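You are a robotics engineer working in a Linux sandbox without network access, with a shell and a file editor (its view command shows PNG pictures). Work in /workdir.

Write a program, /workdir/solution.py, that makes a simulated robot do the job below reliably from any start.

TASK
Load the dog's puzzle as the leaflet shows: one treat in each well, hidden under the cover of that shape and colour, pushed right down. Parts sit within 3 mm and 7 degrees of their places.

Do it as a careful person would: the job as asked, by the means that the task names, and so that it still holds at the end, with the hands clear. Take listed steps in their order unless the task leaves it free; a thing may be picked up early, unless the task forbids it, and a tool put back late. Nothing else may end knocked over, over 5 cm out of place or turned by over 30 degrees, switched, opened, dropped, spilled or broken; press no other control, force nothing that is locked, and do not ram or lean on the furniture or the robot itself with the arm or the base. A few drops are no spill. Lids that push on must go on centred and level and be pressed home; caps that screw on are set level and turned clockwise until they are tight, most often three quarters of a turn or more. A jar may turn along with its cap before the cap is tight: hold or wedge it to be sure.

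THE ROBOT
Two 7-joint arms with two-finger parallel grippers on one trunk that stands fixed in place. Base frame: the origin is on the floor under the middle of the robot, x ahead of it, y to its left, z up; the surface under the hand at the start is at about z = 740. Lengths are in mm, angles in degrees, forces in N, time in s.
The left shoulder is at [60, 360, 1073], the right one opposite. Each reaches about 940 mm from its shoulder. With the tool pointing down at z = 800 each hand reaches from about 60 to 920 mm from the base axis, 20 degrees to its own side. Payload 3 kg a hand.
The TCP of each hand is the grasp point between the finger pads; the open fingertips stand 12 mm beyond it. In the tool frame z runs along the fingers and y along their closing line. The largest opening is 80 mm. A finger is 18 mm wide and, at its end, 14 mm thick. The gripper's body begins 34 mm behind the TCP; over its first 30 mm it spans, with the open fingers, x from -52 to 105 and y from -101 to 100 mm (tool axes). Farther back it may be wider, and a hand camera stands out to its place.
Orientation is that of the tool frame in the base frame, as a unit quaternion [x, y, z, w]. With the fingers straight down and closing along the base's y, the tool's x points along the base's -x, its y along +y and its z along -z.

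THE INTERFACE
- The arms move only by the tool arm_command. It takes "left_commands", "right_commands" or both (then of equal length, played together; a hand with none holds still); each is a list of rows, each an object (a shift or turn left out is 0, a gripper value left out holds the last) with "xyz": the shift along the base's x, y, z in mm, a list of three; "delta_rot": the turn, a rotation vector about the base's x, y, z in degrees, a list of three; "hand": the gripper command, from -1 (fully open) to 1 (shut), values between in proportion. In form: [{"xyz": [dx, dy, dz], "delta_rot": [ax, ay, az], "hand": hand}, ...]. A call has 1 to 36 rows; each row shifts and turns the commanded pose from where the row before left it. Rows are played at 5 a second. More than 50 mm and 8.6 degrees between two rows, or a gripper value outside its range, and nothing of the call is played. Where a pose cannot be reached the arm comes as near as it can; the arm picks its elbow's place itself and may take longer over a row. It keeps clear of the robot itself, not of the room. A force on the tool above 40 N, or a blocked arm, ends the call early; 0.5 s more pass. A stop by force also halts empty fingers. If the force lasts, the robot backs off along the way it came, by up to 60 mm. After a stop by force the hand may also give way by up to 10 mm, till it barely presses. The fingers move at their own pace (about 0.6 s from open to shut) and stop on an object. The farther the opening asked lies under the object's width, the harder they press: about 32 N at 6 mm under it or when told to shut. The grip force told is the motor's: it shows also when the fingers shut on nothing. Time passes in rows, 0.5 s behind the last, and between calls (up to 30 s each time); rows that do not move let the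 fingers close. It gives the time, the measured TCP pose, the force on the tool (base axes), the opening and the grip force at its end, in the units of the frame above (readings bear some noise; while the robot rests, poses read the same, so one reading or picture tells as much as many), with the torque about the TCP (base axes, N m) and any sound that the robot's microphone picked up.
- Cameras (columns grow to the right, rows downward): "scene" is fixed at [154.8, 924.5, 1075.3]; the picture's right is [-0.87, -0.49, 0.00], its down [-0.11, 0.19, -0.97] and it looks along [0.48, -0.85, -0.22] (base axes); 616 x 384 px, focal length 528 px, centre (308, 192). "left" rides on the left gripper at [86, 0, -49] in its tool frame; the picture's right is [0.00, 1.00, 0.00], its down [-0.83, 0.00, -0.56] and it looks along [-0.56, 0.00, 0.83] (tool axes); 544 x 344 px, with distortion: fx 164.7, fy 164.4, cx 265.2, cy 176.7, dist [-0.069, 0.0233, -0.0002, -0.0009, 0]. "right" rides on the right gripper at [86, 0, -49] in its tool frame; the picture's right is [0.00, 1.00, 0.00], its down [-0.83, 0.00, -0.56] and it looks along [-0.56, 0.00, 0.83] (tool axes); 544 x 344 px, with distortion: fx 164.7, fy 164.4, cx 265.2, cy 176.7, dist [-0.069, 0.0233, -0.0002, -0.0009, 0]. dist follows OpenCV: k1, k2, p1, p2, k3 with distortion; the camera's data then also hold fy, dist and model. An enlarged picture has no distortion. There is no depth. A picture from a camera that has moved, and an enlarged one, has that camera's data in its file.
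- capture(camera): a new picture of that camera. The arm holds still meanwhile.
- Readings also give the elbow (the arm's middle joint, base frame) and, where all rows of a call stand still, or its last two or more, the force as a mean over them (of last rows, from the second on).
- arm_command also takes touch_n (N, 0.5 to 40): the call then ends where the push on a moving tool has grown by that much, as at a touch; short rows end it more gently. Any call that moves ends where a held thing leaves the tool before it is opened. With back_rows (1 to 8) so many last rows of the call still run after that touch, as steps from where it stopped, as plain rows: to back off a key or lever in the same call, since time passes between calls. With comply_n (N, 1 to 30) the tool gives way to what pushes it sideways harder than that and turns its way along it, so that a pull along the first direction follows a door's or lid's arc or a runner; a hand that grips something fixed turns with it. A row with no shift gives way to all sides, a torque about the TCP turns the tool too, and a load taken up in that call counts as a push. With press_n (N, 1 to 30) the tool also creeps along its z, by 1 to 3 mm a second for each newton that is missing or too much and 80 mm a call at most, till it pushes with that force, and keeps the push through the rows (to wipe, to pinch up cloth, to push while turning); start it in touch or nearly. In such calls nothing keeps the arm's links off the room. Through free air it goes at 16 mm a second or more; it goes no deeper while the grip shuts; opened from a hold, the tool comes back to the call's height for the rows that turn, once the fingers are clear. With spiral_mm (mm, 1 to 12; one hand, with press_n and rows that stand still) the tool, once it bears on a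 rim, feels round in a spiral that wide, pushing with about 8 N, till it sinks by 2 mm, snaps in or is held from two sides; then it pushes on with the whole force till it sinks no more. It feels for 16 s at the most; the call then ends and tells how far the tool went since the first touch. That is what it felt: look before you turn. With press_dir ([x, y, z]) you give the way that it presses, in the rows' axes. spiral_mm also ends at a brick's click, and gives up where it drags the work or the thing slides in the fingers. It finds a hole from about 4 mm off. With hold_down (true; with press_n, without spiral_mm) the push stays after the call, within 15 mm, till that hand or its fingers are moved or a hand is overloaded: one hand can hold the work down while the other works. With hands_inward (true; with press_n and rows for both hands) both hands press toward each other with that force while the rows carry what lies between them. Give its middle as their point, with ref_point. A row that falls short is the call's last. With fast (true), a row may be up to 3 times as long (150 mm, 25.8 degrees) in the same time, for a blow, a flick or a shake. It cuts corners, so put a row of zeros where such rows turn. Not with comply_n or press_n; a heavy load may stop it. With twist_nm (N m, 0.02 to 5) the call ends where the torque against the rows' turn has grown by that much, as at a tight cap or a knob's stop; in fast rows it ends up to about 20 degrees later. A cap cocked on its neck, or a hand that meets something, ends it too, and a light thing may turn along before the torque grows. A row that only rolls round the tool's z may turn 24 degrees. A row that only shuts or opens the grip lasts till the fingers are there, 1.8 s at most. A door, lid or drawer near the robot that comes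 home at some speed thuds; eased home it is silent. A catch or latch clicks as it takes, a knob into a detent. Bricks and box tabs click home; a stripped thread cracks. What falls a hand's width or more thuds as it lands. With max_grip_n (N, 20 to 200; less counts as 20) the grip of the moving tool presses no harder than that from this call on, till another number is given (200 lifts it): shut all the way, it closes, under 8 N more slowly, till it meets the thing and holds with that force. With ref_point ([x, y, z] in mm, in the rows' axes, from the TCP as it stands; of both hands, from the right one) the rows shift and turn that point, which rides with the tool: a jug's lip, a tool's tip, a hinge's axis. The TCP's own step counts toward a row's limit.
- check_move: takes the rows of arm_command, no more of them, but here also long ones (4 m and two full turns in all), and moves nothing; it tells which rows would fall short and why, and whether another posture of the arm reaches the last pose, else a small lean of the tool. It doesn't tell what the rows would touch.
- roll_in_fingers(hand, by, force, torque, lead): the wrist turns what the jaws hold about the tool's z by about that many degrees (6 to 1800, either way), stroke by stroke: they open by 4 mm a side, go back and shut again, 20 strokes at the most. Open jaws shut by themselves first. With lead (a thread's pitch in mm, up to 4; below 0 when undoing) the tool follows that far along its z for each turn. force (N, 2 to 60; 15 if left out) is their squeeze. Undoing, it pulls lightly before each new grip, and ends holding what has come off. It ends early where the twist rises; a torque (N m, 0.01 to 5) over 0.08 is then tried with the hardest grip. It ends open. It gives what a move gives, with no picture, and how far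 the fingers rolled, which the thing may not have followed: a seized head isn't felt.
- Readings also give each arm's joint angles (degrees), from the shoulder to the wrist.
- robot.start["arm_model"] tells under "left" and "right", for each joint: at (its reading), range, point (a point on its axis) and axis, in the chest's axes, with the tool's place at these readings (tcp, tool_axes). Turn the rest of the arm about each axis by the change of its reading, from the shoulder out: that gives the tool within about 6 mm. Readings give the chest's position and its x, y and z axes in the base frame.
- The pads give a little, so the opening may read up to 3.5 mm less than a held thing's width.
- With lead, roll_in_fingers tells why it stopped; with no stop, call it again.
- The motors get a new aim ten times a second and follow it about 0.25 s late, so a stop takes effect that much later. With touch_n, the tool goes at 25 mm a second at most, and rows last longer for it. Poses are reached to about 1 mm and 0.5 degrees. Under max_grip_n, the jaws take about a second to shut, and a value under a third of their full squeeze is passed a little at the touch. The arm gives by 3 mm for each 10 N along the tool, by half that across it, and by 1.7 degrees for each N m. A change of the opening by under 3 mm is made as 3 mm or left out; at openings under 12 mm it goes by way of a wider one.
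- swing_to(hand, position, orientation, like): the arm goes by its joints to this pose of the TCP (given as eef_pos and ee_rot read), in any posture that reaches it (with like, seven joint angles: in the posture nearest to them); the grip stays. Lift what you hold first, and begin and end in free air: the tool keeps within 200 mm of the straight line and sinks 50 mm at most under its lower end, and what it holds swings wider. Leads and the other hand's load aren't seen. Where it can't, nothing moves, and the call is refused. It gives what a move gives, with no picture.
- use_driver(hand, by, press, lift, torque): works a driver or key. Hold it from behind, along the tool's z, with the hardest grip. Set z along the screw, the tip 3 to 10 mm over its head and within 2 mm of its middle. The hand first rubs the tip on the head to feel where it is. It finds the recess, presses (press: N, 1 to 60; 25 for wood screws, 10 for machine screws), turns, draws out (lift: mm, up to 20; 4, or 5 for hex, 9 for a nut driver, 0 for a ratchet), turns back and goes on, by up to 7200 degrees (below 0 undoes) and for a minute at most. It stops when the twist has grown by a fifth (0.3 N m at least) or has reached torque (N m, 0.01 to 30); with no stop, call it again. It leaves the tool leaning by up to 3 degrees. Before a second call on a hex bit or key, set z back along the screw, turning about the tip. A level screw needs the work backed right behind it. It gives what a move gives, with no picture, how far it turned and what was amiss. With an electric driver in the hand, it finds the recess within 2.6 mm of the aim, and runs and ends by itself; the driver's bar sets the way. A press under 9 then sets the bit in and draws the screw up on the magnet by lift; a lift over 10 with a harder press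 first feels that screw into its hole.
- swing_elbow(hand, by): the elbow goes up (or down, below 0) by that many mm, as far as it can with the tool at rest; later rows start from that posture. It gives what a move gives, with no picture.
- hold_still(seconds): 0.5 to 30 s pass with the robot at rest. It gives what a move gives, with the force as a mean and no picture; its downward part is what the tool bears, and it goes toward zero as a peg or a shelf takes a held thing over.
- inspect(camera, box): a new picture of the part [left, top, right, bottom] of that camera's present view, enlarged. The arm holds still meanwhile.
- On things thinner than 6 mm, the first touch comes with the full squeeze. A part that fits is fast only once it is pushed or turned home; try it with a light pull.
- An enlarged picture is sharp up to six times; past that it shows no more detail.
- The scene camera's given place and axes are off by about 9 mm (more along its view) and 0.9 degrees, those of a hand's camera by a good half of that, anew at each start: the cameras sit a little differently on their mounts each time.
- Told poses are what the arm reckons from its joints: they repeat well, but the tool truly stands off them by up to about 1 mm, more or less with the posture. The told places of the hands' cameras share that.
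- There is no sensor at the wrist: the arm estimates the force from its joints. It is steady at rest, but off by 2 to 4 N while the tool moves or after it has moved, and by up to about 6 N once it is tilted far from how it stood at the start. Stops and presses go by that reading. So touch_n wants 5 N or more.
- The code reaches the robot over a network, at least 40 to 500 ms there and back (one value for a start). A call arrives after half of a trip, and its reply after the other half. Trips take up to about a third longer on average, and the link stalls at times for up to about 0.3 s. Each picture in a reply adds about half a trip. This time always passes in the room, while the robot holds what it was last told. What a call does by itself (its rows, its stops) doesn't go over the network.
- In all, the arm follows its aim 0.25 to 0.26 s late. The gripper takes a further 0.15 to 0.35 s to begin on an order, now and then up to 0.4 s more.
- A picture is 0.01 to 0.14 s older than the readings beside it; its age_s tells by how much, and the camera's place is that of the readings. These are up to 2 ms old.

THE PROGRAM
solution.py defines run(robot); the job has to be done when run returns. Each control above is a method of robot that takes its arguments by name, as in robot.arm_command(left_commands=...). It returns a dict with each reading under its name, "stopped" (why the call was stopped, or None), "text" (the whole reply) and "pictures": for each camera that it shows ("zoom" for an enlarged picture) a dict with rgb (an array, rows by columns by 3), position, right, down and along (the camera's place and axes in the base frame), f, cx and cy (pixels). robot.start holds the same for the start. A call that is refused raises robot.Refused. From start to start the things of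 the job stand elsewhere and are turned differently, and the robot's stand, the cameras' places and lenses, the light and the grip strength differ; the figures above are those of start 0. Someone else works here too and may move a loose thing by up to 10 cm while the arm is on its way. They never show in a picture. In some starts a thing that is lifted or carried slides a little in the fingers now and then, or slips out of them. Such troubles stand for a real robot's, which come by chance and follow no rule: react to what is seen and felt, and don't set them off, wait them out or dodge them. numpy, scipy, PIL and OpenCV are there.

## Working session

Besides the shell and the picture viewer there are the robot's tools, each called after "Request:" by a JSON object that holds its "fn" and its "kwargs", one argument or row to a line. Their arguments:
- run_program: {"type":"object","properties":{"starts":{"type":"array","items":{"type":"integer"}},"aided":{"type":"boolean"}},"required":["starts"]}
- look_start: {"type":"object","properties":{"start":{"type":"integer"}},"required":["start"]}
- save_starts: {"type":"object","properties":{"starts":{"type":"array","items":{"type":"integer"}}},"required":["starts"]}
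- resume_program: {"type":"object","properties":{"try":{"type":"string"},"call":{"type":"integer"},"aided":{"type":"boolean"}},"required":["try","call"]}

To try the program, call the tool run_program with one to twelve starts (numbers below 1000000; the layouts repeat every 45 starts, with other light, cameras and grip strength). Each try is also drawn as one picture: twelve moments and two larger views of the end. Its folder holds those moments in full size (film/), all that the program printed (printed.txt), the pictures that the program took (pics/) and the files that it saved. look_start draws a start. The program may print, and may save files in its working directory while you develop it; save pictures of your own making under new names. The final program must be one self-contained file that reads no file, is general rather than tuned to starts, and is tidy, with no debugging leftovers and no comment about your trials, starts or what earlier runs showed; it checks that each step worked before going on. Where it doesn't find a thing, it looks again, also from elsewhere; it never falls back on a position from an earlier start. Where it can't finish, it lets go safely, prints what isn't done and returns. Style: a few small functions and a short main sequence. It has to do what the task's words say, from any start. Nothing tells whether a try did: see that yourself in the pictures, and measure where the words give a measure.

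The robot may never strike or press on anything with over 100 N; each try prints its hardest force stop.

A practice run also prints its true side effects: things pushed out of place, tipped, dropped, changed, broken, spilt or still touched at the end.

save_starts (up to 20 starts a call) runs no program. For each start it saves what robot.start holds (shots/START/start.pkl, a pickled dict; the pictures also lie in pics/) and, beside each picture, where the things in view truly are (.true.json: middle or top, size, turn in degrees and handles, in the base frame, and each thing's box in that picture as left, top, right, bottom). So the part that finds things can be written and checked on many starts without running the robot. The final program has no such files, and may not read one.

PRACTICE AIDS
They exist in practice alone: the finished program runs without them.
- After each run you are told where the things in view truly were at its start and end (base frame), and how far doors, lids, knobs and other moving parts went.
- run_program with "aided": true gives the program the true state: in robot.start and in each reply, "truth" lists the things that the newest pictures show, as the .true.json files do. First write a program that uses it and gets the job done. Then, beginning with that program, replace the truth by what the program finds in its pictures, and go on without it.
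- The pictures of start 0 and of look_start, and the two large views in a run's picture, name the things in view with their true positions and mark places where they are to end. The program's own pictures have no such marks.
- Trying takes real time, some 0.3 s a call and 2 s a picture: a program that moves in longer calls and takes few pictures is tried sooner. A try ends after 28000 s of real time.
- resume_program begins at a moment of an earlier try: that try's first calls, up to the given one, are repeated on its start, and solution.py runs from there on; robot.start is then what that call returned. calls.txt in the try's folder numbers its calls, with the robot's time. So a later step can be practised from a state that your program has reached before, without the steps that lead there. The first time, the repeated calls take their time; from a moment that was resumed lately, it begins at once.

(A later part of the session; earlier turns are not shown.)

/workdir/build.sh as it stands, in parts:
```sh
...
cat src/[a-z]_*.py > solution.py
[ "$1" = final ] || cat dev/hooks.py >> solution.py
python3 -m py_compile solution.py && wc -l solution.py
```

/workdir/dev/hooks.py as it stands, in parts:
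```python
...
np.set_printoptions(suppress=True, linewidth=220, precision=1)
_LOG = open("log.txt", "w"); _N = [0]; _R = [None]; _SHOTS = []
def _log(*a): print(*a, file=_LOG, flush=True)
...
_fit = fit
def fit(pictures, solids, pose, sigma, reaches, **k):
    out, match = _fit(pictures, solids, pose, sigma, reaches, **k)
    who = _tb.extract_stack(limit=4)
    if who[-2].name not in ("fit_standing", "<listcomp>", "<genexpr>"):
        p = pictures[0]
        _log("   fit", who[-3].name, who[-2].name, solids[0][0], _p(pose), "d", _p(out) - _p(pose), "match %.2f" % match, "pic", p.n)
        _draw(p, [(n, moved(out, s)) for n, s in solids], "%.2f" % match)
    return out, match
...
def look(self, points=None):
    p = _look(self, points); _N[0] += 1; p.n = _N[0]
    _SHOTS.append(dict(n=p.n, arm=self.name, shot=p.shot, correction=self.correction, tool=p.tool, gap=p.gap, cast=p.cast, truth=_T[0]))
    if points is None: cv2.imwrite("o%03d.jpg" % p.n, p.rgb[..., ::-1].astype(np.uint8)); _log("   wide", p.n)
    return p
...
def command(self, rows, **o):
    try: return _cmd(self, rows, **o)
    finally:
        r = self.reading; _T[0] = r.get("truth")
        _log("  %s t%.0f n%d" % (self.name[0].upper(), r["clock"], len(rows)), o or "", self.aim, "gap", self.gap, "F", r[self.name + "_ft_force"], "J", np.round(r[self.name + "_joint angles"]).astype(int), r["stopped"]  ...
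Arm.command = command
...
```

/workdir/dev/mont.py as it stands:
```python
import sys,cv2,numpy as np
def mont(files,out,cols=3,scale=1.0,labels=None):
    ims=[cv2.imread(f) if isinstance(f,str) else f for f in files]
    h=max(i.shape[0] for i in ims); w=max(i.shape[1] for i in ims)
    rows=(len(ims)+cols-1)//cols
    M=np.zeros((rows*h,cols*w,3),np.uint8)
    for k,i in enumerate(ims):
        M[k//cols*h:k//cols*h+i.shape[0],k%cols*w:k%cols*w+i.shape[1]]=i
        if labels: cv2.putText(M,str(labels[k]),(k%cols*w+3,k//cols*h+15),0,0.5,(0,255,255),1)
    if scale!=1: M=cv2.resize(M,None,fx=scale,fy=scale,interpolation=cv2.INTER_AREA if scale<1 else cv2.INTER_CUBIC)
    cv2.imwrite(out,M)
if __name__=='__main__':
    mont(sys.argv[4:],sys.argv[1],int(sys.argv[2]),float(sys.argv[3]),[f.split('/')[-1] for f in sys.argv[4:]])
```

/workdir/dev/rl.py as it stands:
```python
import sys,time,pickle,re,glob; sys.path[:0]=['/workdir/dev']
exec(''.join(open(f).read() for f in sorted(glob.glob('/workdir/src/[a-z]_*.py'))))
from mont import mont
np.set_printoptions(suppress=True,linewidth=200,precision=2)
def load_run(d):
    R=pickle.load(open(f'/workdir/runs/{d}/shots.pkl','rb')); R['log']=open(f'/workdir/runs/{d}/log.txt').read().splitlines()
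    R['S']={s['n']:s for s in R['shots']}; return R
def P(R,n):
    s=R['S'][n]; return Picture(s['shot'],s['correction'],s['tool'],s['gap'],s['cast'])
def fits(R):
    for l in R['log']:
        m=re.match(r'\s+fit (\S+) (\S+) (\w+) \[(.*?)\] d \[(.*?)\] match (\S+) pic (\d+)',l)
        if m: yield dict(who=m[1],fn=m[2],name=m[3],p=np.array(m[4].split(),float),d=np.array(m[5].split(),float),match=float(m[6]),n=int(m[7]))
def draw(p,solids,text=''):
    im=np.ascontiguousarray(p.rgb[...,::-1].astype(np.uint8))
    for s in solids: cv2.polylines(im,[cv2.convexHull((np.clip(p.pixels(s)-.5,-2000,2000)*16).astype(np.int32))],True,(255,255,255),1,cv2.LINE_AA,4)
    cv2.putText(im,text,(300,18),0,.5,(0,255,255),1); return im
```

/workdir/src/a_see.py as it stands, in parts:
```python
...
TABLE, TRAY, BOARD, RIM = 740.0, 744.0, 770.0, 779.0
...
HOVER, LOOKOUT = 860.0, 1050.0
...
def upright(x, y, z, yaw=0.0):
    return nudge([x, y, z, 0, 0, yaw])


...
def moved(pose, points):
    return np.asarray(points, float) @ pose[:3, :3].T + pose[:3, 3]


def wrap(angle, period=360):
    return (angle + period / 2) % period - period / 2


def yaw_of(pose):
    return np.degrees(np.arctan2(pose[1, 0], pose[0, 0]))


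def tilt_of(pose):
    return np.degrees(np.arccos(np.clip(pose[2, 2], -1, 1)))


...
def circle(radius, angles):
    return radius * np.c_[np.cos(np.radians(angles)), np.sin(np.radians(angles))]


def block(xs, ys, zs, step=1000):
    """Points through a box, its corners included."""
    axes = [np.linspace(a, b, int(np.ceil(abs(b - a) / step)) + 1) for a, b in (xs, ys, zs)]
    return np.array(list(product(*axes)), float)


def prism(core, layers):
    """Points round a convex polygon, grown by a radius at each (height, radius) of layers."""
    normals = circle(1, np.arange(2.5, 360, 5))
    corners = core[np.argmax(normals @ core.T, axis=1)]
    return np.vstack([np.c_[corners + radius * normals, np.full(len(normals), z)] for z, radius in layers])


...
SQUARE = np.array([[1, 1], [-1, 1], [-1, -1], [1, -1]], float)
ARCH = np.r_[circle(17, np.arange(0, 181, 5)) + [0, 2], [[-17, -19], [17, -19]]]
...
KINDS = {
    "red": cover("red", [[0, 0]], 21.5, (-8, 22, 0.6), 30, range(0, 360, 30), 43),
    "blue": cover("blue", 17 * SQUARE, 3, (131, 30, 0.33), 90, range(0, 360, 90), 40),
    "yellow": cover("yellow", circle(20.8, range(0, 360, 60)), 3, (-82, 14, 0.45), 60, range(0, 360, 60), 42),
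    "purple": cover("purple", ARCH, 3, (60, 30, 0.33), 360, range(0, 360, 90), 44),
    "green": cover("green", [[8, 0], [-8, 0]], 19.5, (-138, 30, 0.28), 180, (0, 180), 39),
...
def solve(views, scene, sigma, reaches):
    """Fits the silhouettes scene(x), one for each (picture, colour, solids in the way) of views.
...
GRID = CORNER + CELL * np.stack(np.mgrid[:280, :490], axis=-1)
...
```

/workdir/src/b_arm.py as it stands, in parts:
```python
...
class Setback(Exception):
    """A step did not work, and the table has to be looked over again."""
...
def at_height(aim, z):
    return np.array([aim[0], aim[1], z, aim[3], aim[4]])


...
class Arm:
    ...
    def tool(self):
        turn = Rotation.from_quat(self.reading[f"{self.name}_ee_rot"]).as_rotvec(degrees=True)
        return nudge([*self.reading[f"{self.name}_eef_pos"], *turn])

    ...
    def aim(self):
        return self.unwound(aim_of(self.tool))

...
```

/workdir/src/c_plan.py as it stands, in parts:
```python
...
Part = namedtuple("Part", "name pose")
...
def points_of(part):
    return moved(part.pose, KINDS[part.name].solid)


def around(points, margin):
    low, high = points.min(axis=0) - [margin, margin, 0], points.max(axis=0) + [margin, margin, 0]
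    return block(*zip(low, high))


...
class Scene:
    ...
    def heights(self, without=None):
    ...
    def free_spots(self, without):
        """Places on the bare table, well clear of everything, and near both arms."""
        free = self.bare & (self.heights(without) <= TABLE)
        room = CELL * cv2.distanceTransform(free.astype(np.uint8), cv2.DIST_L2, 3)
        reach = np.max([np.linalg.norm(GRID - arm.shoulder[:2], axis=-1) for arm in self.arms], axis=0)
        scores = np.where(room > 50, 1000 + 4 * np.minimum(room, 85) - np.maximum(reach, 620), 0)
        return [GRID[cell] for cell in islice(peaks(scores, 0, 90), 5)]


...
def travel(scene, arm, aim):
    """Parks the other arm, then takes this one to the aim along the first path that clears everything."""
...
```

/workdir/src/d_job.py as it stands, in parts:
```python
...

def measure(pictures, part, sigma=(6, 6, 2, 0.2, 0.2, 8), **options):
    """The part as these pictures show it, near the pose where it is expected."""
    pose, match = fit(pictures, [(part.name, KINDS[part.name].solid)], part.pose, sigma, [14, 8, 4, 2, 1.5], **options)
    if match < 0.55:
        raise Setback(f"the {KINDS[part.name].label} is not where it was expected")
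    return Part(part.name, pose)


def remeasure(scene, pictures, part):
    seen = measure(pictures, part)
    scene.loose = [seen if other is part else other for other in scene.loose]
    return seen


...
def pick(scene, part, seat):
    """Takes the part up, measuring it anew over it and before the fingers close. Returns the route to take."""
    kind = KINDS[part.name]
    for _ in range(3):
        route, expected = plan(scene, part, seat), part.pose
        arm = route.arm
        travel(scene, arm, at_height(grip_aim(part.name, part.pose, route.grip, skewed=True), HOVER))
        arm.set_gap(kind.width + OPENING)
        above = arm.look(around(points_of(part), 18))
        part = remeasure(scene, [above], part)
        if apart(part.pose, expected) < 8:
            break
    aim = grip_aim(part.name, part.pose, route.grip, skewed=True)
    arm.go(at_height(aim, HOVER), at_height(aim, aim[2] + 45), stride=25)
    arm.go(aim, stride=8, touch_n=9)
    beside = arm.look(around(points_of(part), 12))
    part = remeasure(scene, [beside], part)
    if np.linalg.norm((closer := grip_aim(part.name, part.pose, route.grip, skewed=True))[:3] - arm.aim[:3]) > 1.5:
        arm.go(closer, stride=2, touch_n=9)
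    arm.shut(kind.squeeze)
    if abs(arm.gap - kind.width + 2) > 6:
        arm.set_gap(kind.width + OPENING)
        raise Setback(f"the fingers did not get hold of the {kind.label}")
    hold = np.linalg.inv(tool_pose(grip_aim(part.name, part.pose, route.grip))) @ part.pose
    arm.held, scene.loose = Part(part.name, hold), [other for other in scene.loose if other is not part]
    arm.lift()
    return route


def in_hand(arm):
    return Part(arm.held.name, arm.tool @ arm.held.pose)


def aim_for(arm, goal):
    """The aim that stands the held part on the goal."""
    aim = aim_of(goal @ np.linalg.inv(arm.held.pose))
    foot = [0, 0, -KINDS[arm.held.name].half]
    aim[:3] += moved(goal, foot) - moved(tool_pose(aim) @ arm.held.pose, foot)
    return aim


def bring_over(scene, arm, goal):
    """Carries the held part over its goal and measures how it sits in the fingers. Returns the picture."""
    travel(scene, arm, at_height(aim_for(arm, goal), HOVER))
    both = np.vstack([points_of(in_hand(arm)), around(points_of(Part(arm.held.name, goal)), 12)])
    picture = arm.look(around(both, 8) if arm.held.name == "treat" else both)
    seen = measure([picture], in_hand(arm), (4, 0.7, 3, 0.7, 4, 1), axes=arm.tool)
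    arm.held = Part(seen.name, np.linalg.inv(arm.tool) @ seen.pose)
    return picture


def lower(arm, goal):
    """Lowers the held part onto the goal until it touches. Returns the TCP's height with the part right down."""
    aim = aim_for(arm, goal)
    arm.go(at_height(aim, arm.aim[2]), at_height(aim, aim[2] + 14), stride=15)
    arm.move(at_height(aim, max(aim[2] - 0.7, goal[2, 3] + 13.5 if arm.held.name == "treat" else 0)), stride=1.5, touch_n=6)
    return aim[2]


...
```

View /workdir/dev/m.png

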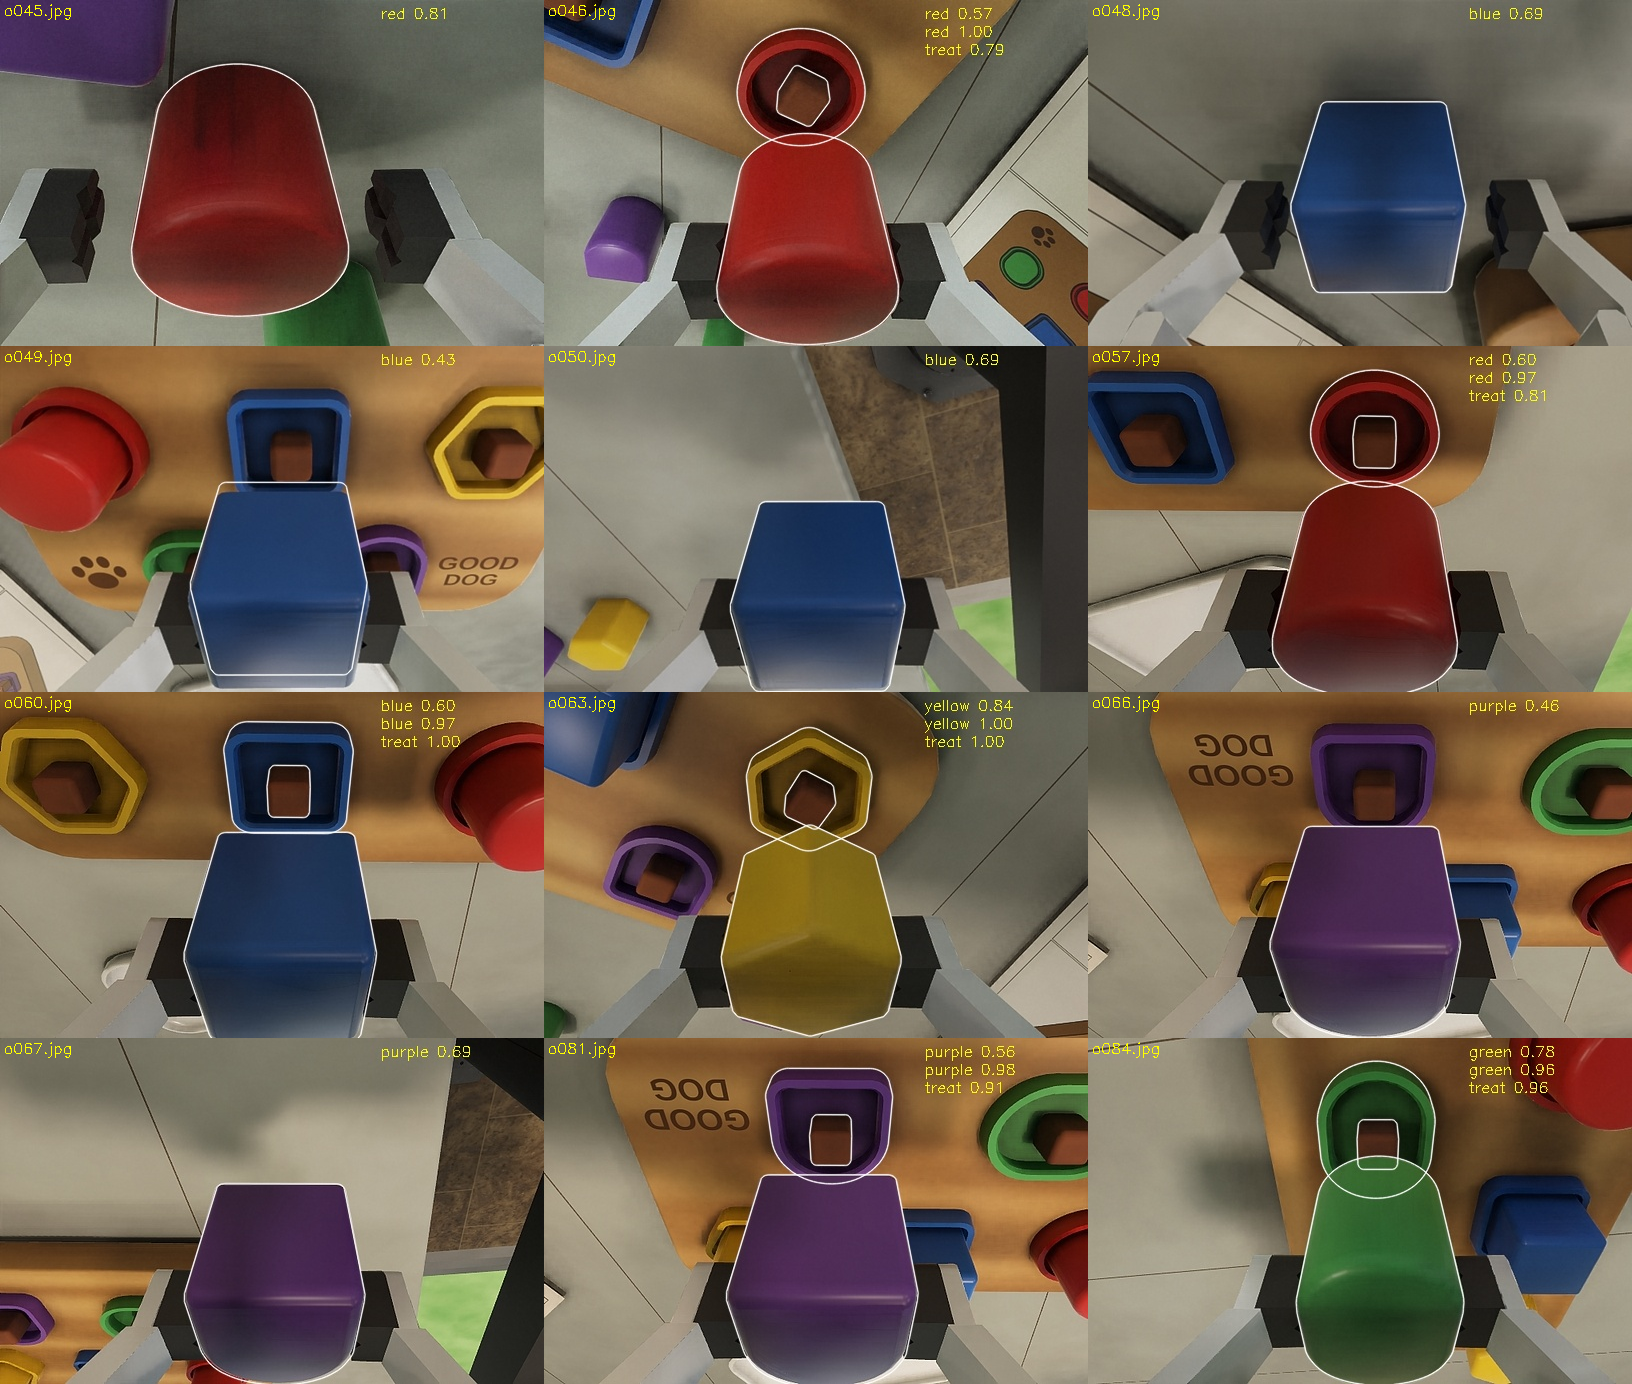

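```bash
cd /workdir; grep -n 'SETBACK' runs/010_start0/log.txt | head -7; n=$(grep -n 'SETBACK' runs/010_start0/log.txt | sed -n 5p | cut -d: -f1); sed -n "$((n-14)),$((n+16))p" runs/010_start0/log.txt | cut -c1-260
```

```text
174:SETBACK the blue cover is not where it was expected pic 49
218:SETBACK the blue cover is not where it was expected pic 66
257:SETBACK the blue cover is not where it was expected pic 81
301:SETBACK the blue cover is not where it was expected pic 98
344:SETBACK the blue cover is not where it was expected pic 114
382:SETBACK no blue cover was found pic 129
414:SETBACK no blue cover was found pic 145
   standing blue [ 286. -111.  759.    0.    0.] -> [ 281.6 -117.4  759.   -17.5    0. ] match 0.99 pic 111
load ('blue', 'blue')
 plan blue [ 281.6 -117.4  759.   -17.5    0. ] right Grip(turn=90, lean=0, skew=0, shift=0) goal [600.8 179.3 789.  -18.1   0. ] cost 0.9
  L t484 n13  [ 380.   520.9 1049.4   -0.1   -0.2] gap 13.2 F [0.9, -0.7, -1.5] J [-26 -33  -1 154  -1  59 -26] 
  R t488 n18  [ 281.5 -117.7  860.9   72.6   -0.2] gap 53.9 F [0.3, 0.0, -0.2] J [ 17 -11  35 168  18  22 -37] 
  R t490 n1  [ 281.4 -117.7  860.9   72.6   -0.2] gap 59.8 F [0.2, 0.0, 0.0] J [ 17 -11  35 168  18  22 -37] 
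   fit remeasure measure blue [ 281.6 -117.4  759.   -17.5    0. ] d [-1.9 -0.1 -0.2 -0.6  0. ] match 1.00 pic 112
  R t492 n5  [ 280.2 -117.6  814.7   71.7    0. ] gap 59.8 F [1.5, -1.6, -0.2] J [  8   2  37 168 -10  10 -17] 
  R t495 n8 {'touch_n': 9} [ 279.2 -117.2  769.6   71.7    0. ] gap 59.8 F [1.2, -0.3, -0.5] J [ 29  15   8 163 -45   3  10] 
   fit remeasure measure blue [ 279.7 -117.5  758.9  -18.1    0. ] d [ 0.5  0.7 -0.2 -0.6  0. ] match 0.63 pic 113
  R t497 n3 {'max_grip_n': 30} [ 279.3 -117.1  769.7   71.7    0. ] gap 40.4 F [1.3, 0.0, 0.0] J [ 29  15   8 163 -45   3  10] 
  R t499 n6  [ 279.5 -117.8  859.5   71.8   -0.2] gap 40.4 F [0.4, -0.4, -1.2] J [  9 -12  45 168  24  22 -40] 
  R t503 n17  [600.6 180.  860.2  72.2  -0.1] gap 40.4 F [1.0, -0.5, -0.9] J [ 26  58  30  66 -28  63 -15] 
   fit bring_over measure blue [600.6 180.  849.2 -17.8   0.3] d [-1.1 -0.5 -2.2 -0.4  0. ] match 0.32 pic 114
SETBACK the blue cover is not where it was expected pic 114
recover 
  R t507 n17  [ 279.1 -116.   860.4   72.     0.2] gap 40.4 F [1.0, -0.6, -0.4] J [  6 -13  49 168  27  22 -42] 
   fit bring_over measure blue [ 279.1 -116.   849.4  -18.     0.2] d [-0.5  0.4  1.4 -0.2 -0.2] match 0.83 pic 115
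lower (array([ 280. , -117. ,  759. ,  -17.8,    0. ]), array([ 280.5, -117.5,  768.6,   72.4,    0.2]))
  R t510 n9  [ 281.  -117.3  782.    72.5    0.5] gap 40.4 F [0.7, -0.7, -1.8] J [ 11  14  24 163 -50   7  12] 
  R t513 n12 {'touch_n': 6} [ 281.4 -117.7  769.6   72.4   -0. ] gap 40.4 F [1.2, -0.6, -1.6] J [ 15  16  18 161 -57   6  17] stopped in row 11 (right hand): the force on the tool changed by as much as was asked; the commanded pose now lies on the row's line, 
  R t514 n1  [ 281.3 -117.7  769.6   72.4   -0. ] gap 54.3 F [1.0, -0.4, -1.6] J [ 15  16  18 161 -57   6  17] 
  R t516 n6  [ 280.9 -118.   860.1   72.5   -0.2] gap 54.3 F [2.3, -0.2, -1.0] J [  1 -15  56 168  30  24 -46] 
find_parts 
  R t520 n15  [ 379.8 -519.3 1049.6    0.1    0.5] gap 54.3 F [0.8, -0.3, -0.4] J [-41 -34  14 154   9  59 -34] 
  L t523 n9  [ 470.   329.7 1049.8   -0.1   -0.2] gap 13.2 F [0.8, -1.2, -1.3] J [-13 -23  17 145   8  58  -2] 
   wide 116
   standing yellow [499. -12. 759.   0.   0.] -> [502.7  -8.3 758.9 -18.1   0. ] match 1.00 pic 117
   standing purple [595.  -6. 759.   0.   0.] -> [599.9   1.3 758.9  -2.    0. ] match 1.00 pic 118
   standing green [ 682. -153.  759.    0.    0.] -> [ 678.5 -153.5  758.9   91.4    0. ] match 0.99 pic 119
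  L t527 n9  [ 609.6  200.  1050.2   -0.1    0.3] gap 13.2 F [0.1, -0.9, -2.7] J [ -9   6  26 115  -3  59  18] 
```

```bash
cd /workdir; python3 - <<'E'
s=open('src/d_job.py').read()
a=s.index('def measure('); b=s.index('def remeasure')
s=s[:a]+'''def glare(picture, part):
    """A cover's top, where it is seen at so flat an angle that it mirrors the room."""
    camera = moved(np.linalg.inv(picture.from_base @ part.pose), [0, 0, 0]) - [0, 0, KINDS[part.name].half]
    solid = KINDS[part.name].solid
    flat = part.name != "treat" and camera[2] < np.hypot(*camera[:2])
    return [moved(part.pose, solid[solid[:, 2] > 0] * [1.05, 1.05, 1])] if flat else []


def measure(picture, part, sigma=(6, 6, 2, 0.2, 0.2, 8), axes=np.eye(4), in_the_way=()):
    """The part as this picture shows it, near the pose where it is expected."""
    pose = part.pose
    for reaches in ([14, 8], [4, 2, 1.5]):
        hidden = [*in_the_way, *glare(picture, Part(part.name, pose))]
        pose, match = fit([picture], [(part.name, KINDS[part.name].solid)], pose, sigma, reaches, axes, hidden)
    if match < 0.55:
        raise Setback(f"the {KINDS[part.name].label} is not where it was expected")
    return Part(part.name, pose)


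'''+s[b:]
s=s.replace('def remeasure(scene, pictures, part):\n    seen = measure(pictures, part)','def remeasure(scene, arm, part):\n    seen = measure(arm.look(around(points_of(part), 16)), part)')
s=s.replace('''        above = arm.look(around(points_of(part), 18))
        part = remeasure(scene, [above], part)
''','''        part = remeasure(scene, arm, part)
''').replace('''    beside = arm.look(around(points_of(part), 12))
    part = remeasure(scene, [beside], part)
''','''    part = remeasure(scene, arm, part)
''').replace('measure([picture],','measure(picture,')
s=s.replace('''    travel(scene, arm, at_height(aim_for(arm, goal), HOVER))
    both = np.vstack([points_of(in_hand(arm)), around(points_of(Part(arm.held.name, goal)), 12)])
    picture = arm.look(around(both, 8) if arm.held.name == "treat" else both)
''','''    aim = aim_for(arm, goal)
    travel(scene, arm, at_height(aim, max(HOVER, aim[2] + 5.2 * KINDS[arm.held.name].half)))
    picture = arm.look(np.vstack([around(points_of(in_hand(arm)), 3), block((-36, 36), (-36, 36), (0, 0)) + goal[:3, 3]]))
''')
open('src/d_job.py','w').write(s)
s=open('src/c_plan.py').read()
s=s.replace('''        free = self.bare & (self.heights(without) <= TABLE)
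''','''        free = self.bare & (self.heights(without) <= TABLE) & np.all(np.abs(GRID - [570, 0]) < [230, 400], axis=-1)
''')
open('src/c_plan.py','w').write(s)
s=open('dev/hooks.py').read()
s=s.replace('def fit(pictures, solids, pose, sigma, reaches, **k):\n    out, match = _fit(pictures, solids, pose, sigma, reaches, **k)','def fit(pictures, solids, pose, sigma, reaches, *a, **k):\n    out, match = _fit(pictures, solids, pose, sigma, reaches, *a, **k)\n    if reaches[-1] > 5: _P0[0] = pose; return out, match\n    if _P0[0] is not None: pose, _P0[0] = _P0[0], None')
s=s.replace('_LOG = open','_P0 = [None]; _LOG = open')
s=s.replace('r["stopped"] or "")','(r["stopped"] or "")[:110])')
open('dev/hooks.py','w').write(s)
E
cat > dev/t3.py <<'E'
from rl import *
_fit=fit
def fit(*a,**k):
    global M
    o,M=_fit(*a,**k); return o,M
for d in ['010_start0','010_start3']:
    R=load_run(d)
    for f in list(fits(R)):
        if f['name']=='treat' or f['fn']!='measure' or f['n']>85: continue
        p=P(R,f['n']); v=f['p']; part=Part(f['name'],upright(*v[:4]))
        try:
            if f['who']=='bring_over': o=measure(p,part,(4,.7,3,.7,4,1),axes=p.tool)
            else: o=measure(p,part)
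            print(d,f['n'],f['who'],f['name'],round(p.tool[2,3]),o.pose[:3,3]-v[:3],round(wrap(yaw_of(o.pose)-v[3]),1),round(tilt_of(o.pose),1),round(M,2),'was',f['d'],f['match'])
        except Setback as e: print(d,f['n'],e,M)
E
python3 dev/t3.py
```

```text
Traceback (most recent call last):
  File "/workdir/dev/t3.py", line 14, in <module>
    print(d,f['n'],f['who'],f['name'],round(p.tool[2,3]),o.pose[:3,3]-v[:3],round(wrap(yaw_of(o.pose)-v[3]),1),round(tilt_of(o.pose),1),round(M,2),'was',f['d'],f['match'])
                                                                                                                                              ^
NameError: name 'M' is not defined
```

```bash
cd /workdir; sed -i 's/^for d in \[/import rl; rl.fit=fit\nfor d in [/' dev/t3.py; python3 dev/t3.py
```

```text
010_start0 44 remeasure red 859 [ 1.38 -1.46 -0.59] -0.1 0.0 1.0 was [ 1.3 -1.4 -0.5  0.   0. ] 1.0
010_start0 45 remeasure red 770 [ 0.37 -0.9   0.53] -0.4 0.0 1.0 was [ 0.4 -0.8  0.6 -0.3  0. ] 0.81
010_start0 46 bring_over red 860 [ 0.83 -0.37 -1.49] 0.0 2.2 0.73 was [ 0.6 -0.1 -0.4  0.   0.1] 0.57
010_start0 47 remeasure blue 860 [-0.66 -1.28 -0.28] -0.3 0.0 1.0 was [-0.7 -1.2 -0.2 -0.3  0. ] 1.0
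010_start0 48 remeasure blue 770 [0.23 0.29 1.2 ] -0.1 0.0 1.0 was [ 0.5  0.7  0.4 -0.2  0. ] 0.69
010_start0 49 bring_over blue 860 [-1.03 -0.57 -3.94] 0.4 2.2 0.69 was [-0.9 -1.  -2.8 -0.2  0.1] 0.43
010_start0 50 bring_over blue 860 [-0.96 -0.88  1.38] -0.1 0.3 1.0 was [-0.8 -0.7  1.1 -0.2  0.2] 0.69
010_start0 64 remeasure blue 861 [-1.46  0.13 -0.1 ] -0.6 0.0 1.0 was [-1.5  0.2 -0.1 -0.6  0. ] 1.0
010_start0 65 remeasure blue 770 [0.17 0.3  0.97] -0.4 0.0 1.0 was [ 0.3  0.7  0.2 -0.4  0. ] 0.62
010_start0 66 bring_over blue 860 [-1.16 -0.12 -4.13] 0.0 2.5 0.6 was [-1.  -0.8 -2.6 -0.4  0.2] 0.43
010_start0 67 bring_over blue 860 [-1.33 -0.39  1.72] -0.3 0.4 1.0 was [-0.9  0.1  0.9 -0.3  0.1] 0.86
010_start0 79 remeasure blue 860 [-0.12  0.13 -0.08] 0.7 0.0 1.0 was [-0.1  0.2 -0.1  0.7  0. ] 1.0
010_start0 80 remeasure blue 770 [0.14 0.08 0.96] -0.2 0.0 1.0 was [ 0.6  0.5  0.  -0.9  0. ] 0.67
010_start0 81 bring_over blue 860 [-0.63  0.71 -5.65] 0.3 1.4 0.63 was [-0.6 -0.2 -3.1 -0.2 -0. ] 0.42
010_start0 82 bring_over blue 859 [-0.77  0.47  0.95] -0.2 0.1 1.0 was [-0.3  0.9  0.2 -0.2  0.5] 0.64
010_start3 46 remeasure red 860 [ 2.27  4.06 -0.76] 0.7 0.0 0.91 was [ 2.3  4.  -0.5  0.4  0. ] 0.9
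010_start3 47 remeasure red 769 [-0.86  2.47 -1.03] -0.5 0.0 0.86 was [-0.3  0.9  0.8  0.   0. ] 0.53
010_start3 55 remeasure red 859 [ 2.49  4.53 -0.92] 0.2 0.0 0.96 was [ 2.5  4.4 -0.7  0.   0. ] 0.93
010_start3 56 remeasure red 769 [-0.51  1.91 -0.6 ] 0.2 0.0 0.93 was [-0.1  0.7  0.8 -0.1  0. ] 0.6
010_start3 57 bring_over red 860 [0.65 0.14 1.12] -0.0 1.0 0.81 was [0.6 0.3 1.1 0.  0.6] 0.6
010_start3 58 remeasure blue 860 [2.45 3.58 0.33] 0.3 0.0 1.0 was [2.4 3.6 0.3 0.4 0. ] 1.0
010_start3 59 remeasure blue 771 [0.08 0.14 0.98] -0.1 0.0 1.0 was [ 0.3  0.6  0.3 -1.7  0. ] 0.71
010_start3 60 bring_over blue 860 [ 0.52 -0.11 -4.76] 0.3 1.7 0.62 was [0.5 0.1 0.6 0.2 0.1] 0.6
010_start3 61 remeasure yellow 860 [1.99 3.13 0.53] 0.7 0.0 1.0 was [2.  3.1 0.5 0.7 0. ] 1.0
010_start3 62 remeasure yellow 770 [-0.08  0.32  0.98] -0.1 0.0 1.0 was [-0.  -0.3 -0.2 -0.1 -0. ] 0.93
010_start3 63 bring_over yellow 860 [-0.57  0.3   0.89] 0.1 0.3 0.72 was [-0.1 -0.4 -0.4 -0.  -0.1] 0.84
010_start3 64 remeasure purple 861 [ 2.66  3.22 -0.5 ] 0.0 0.0 1.0 was [ 2.6  3.2 -0.5  0.   0. ] 1.0
010_start3 65 remeasure purple 769 [0.   0.48 1.26] -0.3 0.0 1.0 was [-0.1  0.8  0.8  0.1 -0. ] 0.69
010_start3 66 bring_over purple 859 [ 0.04 -0.53  0.71] 0.0 0.6 0.7 was [ 0.1 -0.5  0.8  0.   0. ] 0.46
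010_start3 67 bring_over purple 860 [ 0.03 -0.51  0.98] -0.1 0.3 1.0 was [ 0.1 -0.4  0.8 -0.1  0.2] 0.69
010_start3 79 remeasure purple 860 [ 0.96 -0.76 -0.19] 0.1 0.0 1.0 was [ 1.  -0.7 -0.2  0.1  0. ] 1.0
010_start3 80 remeasure purple 770 [0.06 0.8  1.  ] 0.1 0.0 1.0 was [ 0.3  1.   0.6 -0.3  0. ] 0.72
010_start3 81 bring_over purple 860 [0.53 0.49 1.3 ] 0.3 0.8 0.72 was [0.5 0.5 1.3 0.2 0. ] 0.56
010_start3 82 remeasure green 860 [ 1.88  2.9  -0.14] 1.0 0.0 1.0 was [ 1.8  2.9 -0.2  1.   0. ] 1.0
010_start3 83 remeasure green 770 [0.31 0.55 1.66] -0.1 0.0 1.0 was [ 0.5 -0.3  0.3  0.2  0. ] 0.99
010_start3 84 bring_over green 860 [-0.67 -0.19  1.56] 0.1 2.0 0.74 was [-0.3 -0.1  0.7  0.   0.8] 0.78
```

```bash
cd /workdir; cat > dev/t4.py <<'E'
from rl import *
CORE={'red':np.zeros((1,2)),'blue':17*SQUARE,'yellow':circle(20.8,np.arange(0,360,60)),'purple':ARCH,'green':np.array([[8.,0],[-8,0]])}
RAD={'red':21.5,'blue':3,'yellow':3,'purple':3,'green':19.5}
for d in ['010_start0','010_start3']:
    R=load_run(d); F=[f for f in fits(R) if f['who']=='remeasure' and f['name']!='treat']
    for f,g in zip(F,F[1:]):
        if g['n']!=f['n']+1 or R['S'][g['n']]['tool'][2,3]>800: continue
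        n=f['name']; ps=[P(R,f['n']),P(R,g['n'])]; v=f['p']+f['d']; pose=upright(v[0],v[1],759,v[3]); r=RAD[n]
        def sol(x): return prism(CORE[n],[(-19,r+x[4]-1-x[6]),(-18+x[6],r+x[4])]+[(15.7+x[7]+z,r-3.1+x[5]+q) for q,z in circle(3.1,range(0,91,30))])
        def scene(x): return [moved(p.from_base@pose@upright(*x[:4]),sol(x)) for p in ps]
        x,m,vis=solve([(p,n,glare(p,Part(n,pose))) for p in ps],scene,[5,5,1,3,1,1,1,1],[6,4,2,1.5,1,1])
        print(d,f['n'],n,x[:4],'foot r, top r, chamfer-1, top',x[4:],m)
E
python3 dev/t4.py
```

```text
010_start0 44 red [0.09 0.63 0.32 0.06] foot r, top r, chamfer-1, top [-0.44 -0.24  0.2   0.11] [1.   0.98]
010_start0 47 blue [ 0.05 -0.58  0.29 -0.01] foot r, top r, chamfer-1, top [-0.49 -0.15  0.2   0.09] [1. 1.]
010_start0 64 blue [ 0.04 -0.47  0.27 -0.09] foot r, top r, chamfer-1, top [-0.39 -0.13  0.19  0.09] [1.   0.97]
010_start0 79 blue [-0.42  0.    0.16  0.06] foot r, top r, chamfer-1, top [-0.35 -0.09  0.09  0.06] [1. 1.]
010_start0 96 blue [ 0.02 -0.19 -0.06 -0.12] foot r, top r, chamfer-1, top [-0.31 -0.06 -0.12  0.06] [1. 1.]
010_start0 112 blue [-0.   -0.43  0.17 -0.01] foot r, top r, chamfer-1, top [-0.39 -0.14  0.06  0.12] [1. 1.]
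010_start3 46 red [-0.09 -0.77  0.34  0.01] foot r, top r, chamfer-1, top [-0.51 -0.26  0.27  0.07] [0.91 0.73]
010_start3 55 red [-0.08 -0.87  0.3   0.03] foot r, top r, chamfer-1, top [-0.49 -0.27  0.18  0.12] [0.94 0.7 ]
010_start3 58 blue [ 0.04 -0.18  0.34 -0.02] foot r, top r, chamfer-1, top [-0.26 -0.14  0.14  0.2 ] [1. 1.]
010_start3 61 yellow [-0.1  -0.14  0.09  0.02] foot r, top r, chamfer-1, top [-0.01 -0.05  0.03  0.06] [1. 1.]
010_start3 64 purple [-0.02 -0.62  0.31 -0.19] foot r, top r, chamfer-1, top [-0.45 -0.29  0.2   0.11] [1.   0.97]
010_start3 79 purple [-0.06 -0.28  0.26 -0.02] foot r, top r, chamfer-1, top [-0.47 -0.21  0.23  0.03] [1. 1.]
010_start3 82 green [ 0.03 -0.14 -0.   -0.33] foot r, top r, chamfer-1, top [-0.09 -0.09  0.15 -0.16] [1.   0.97]
```

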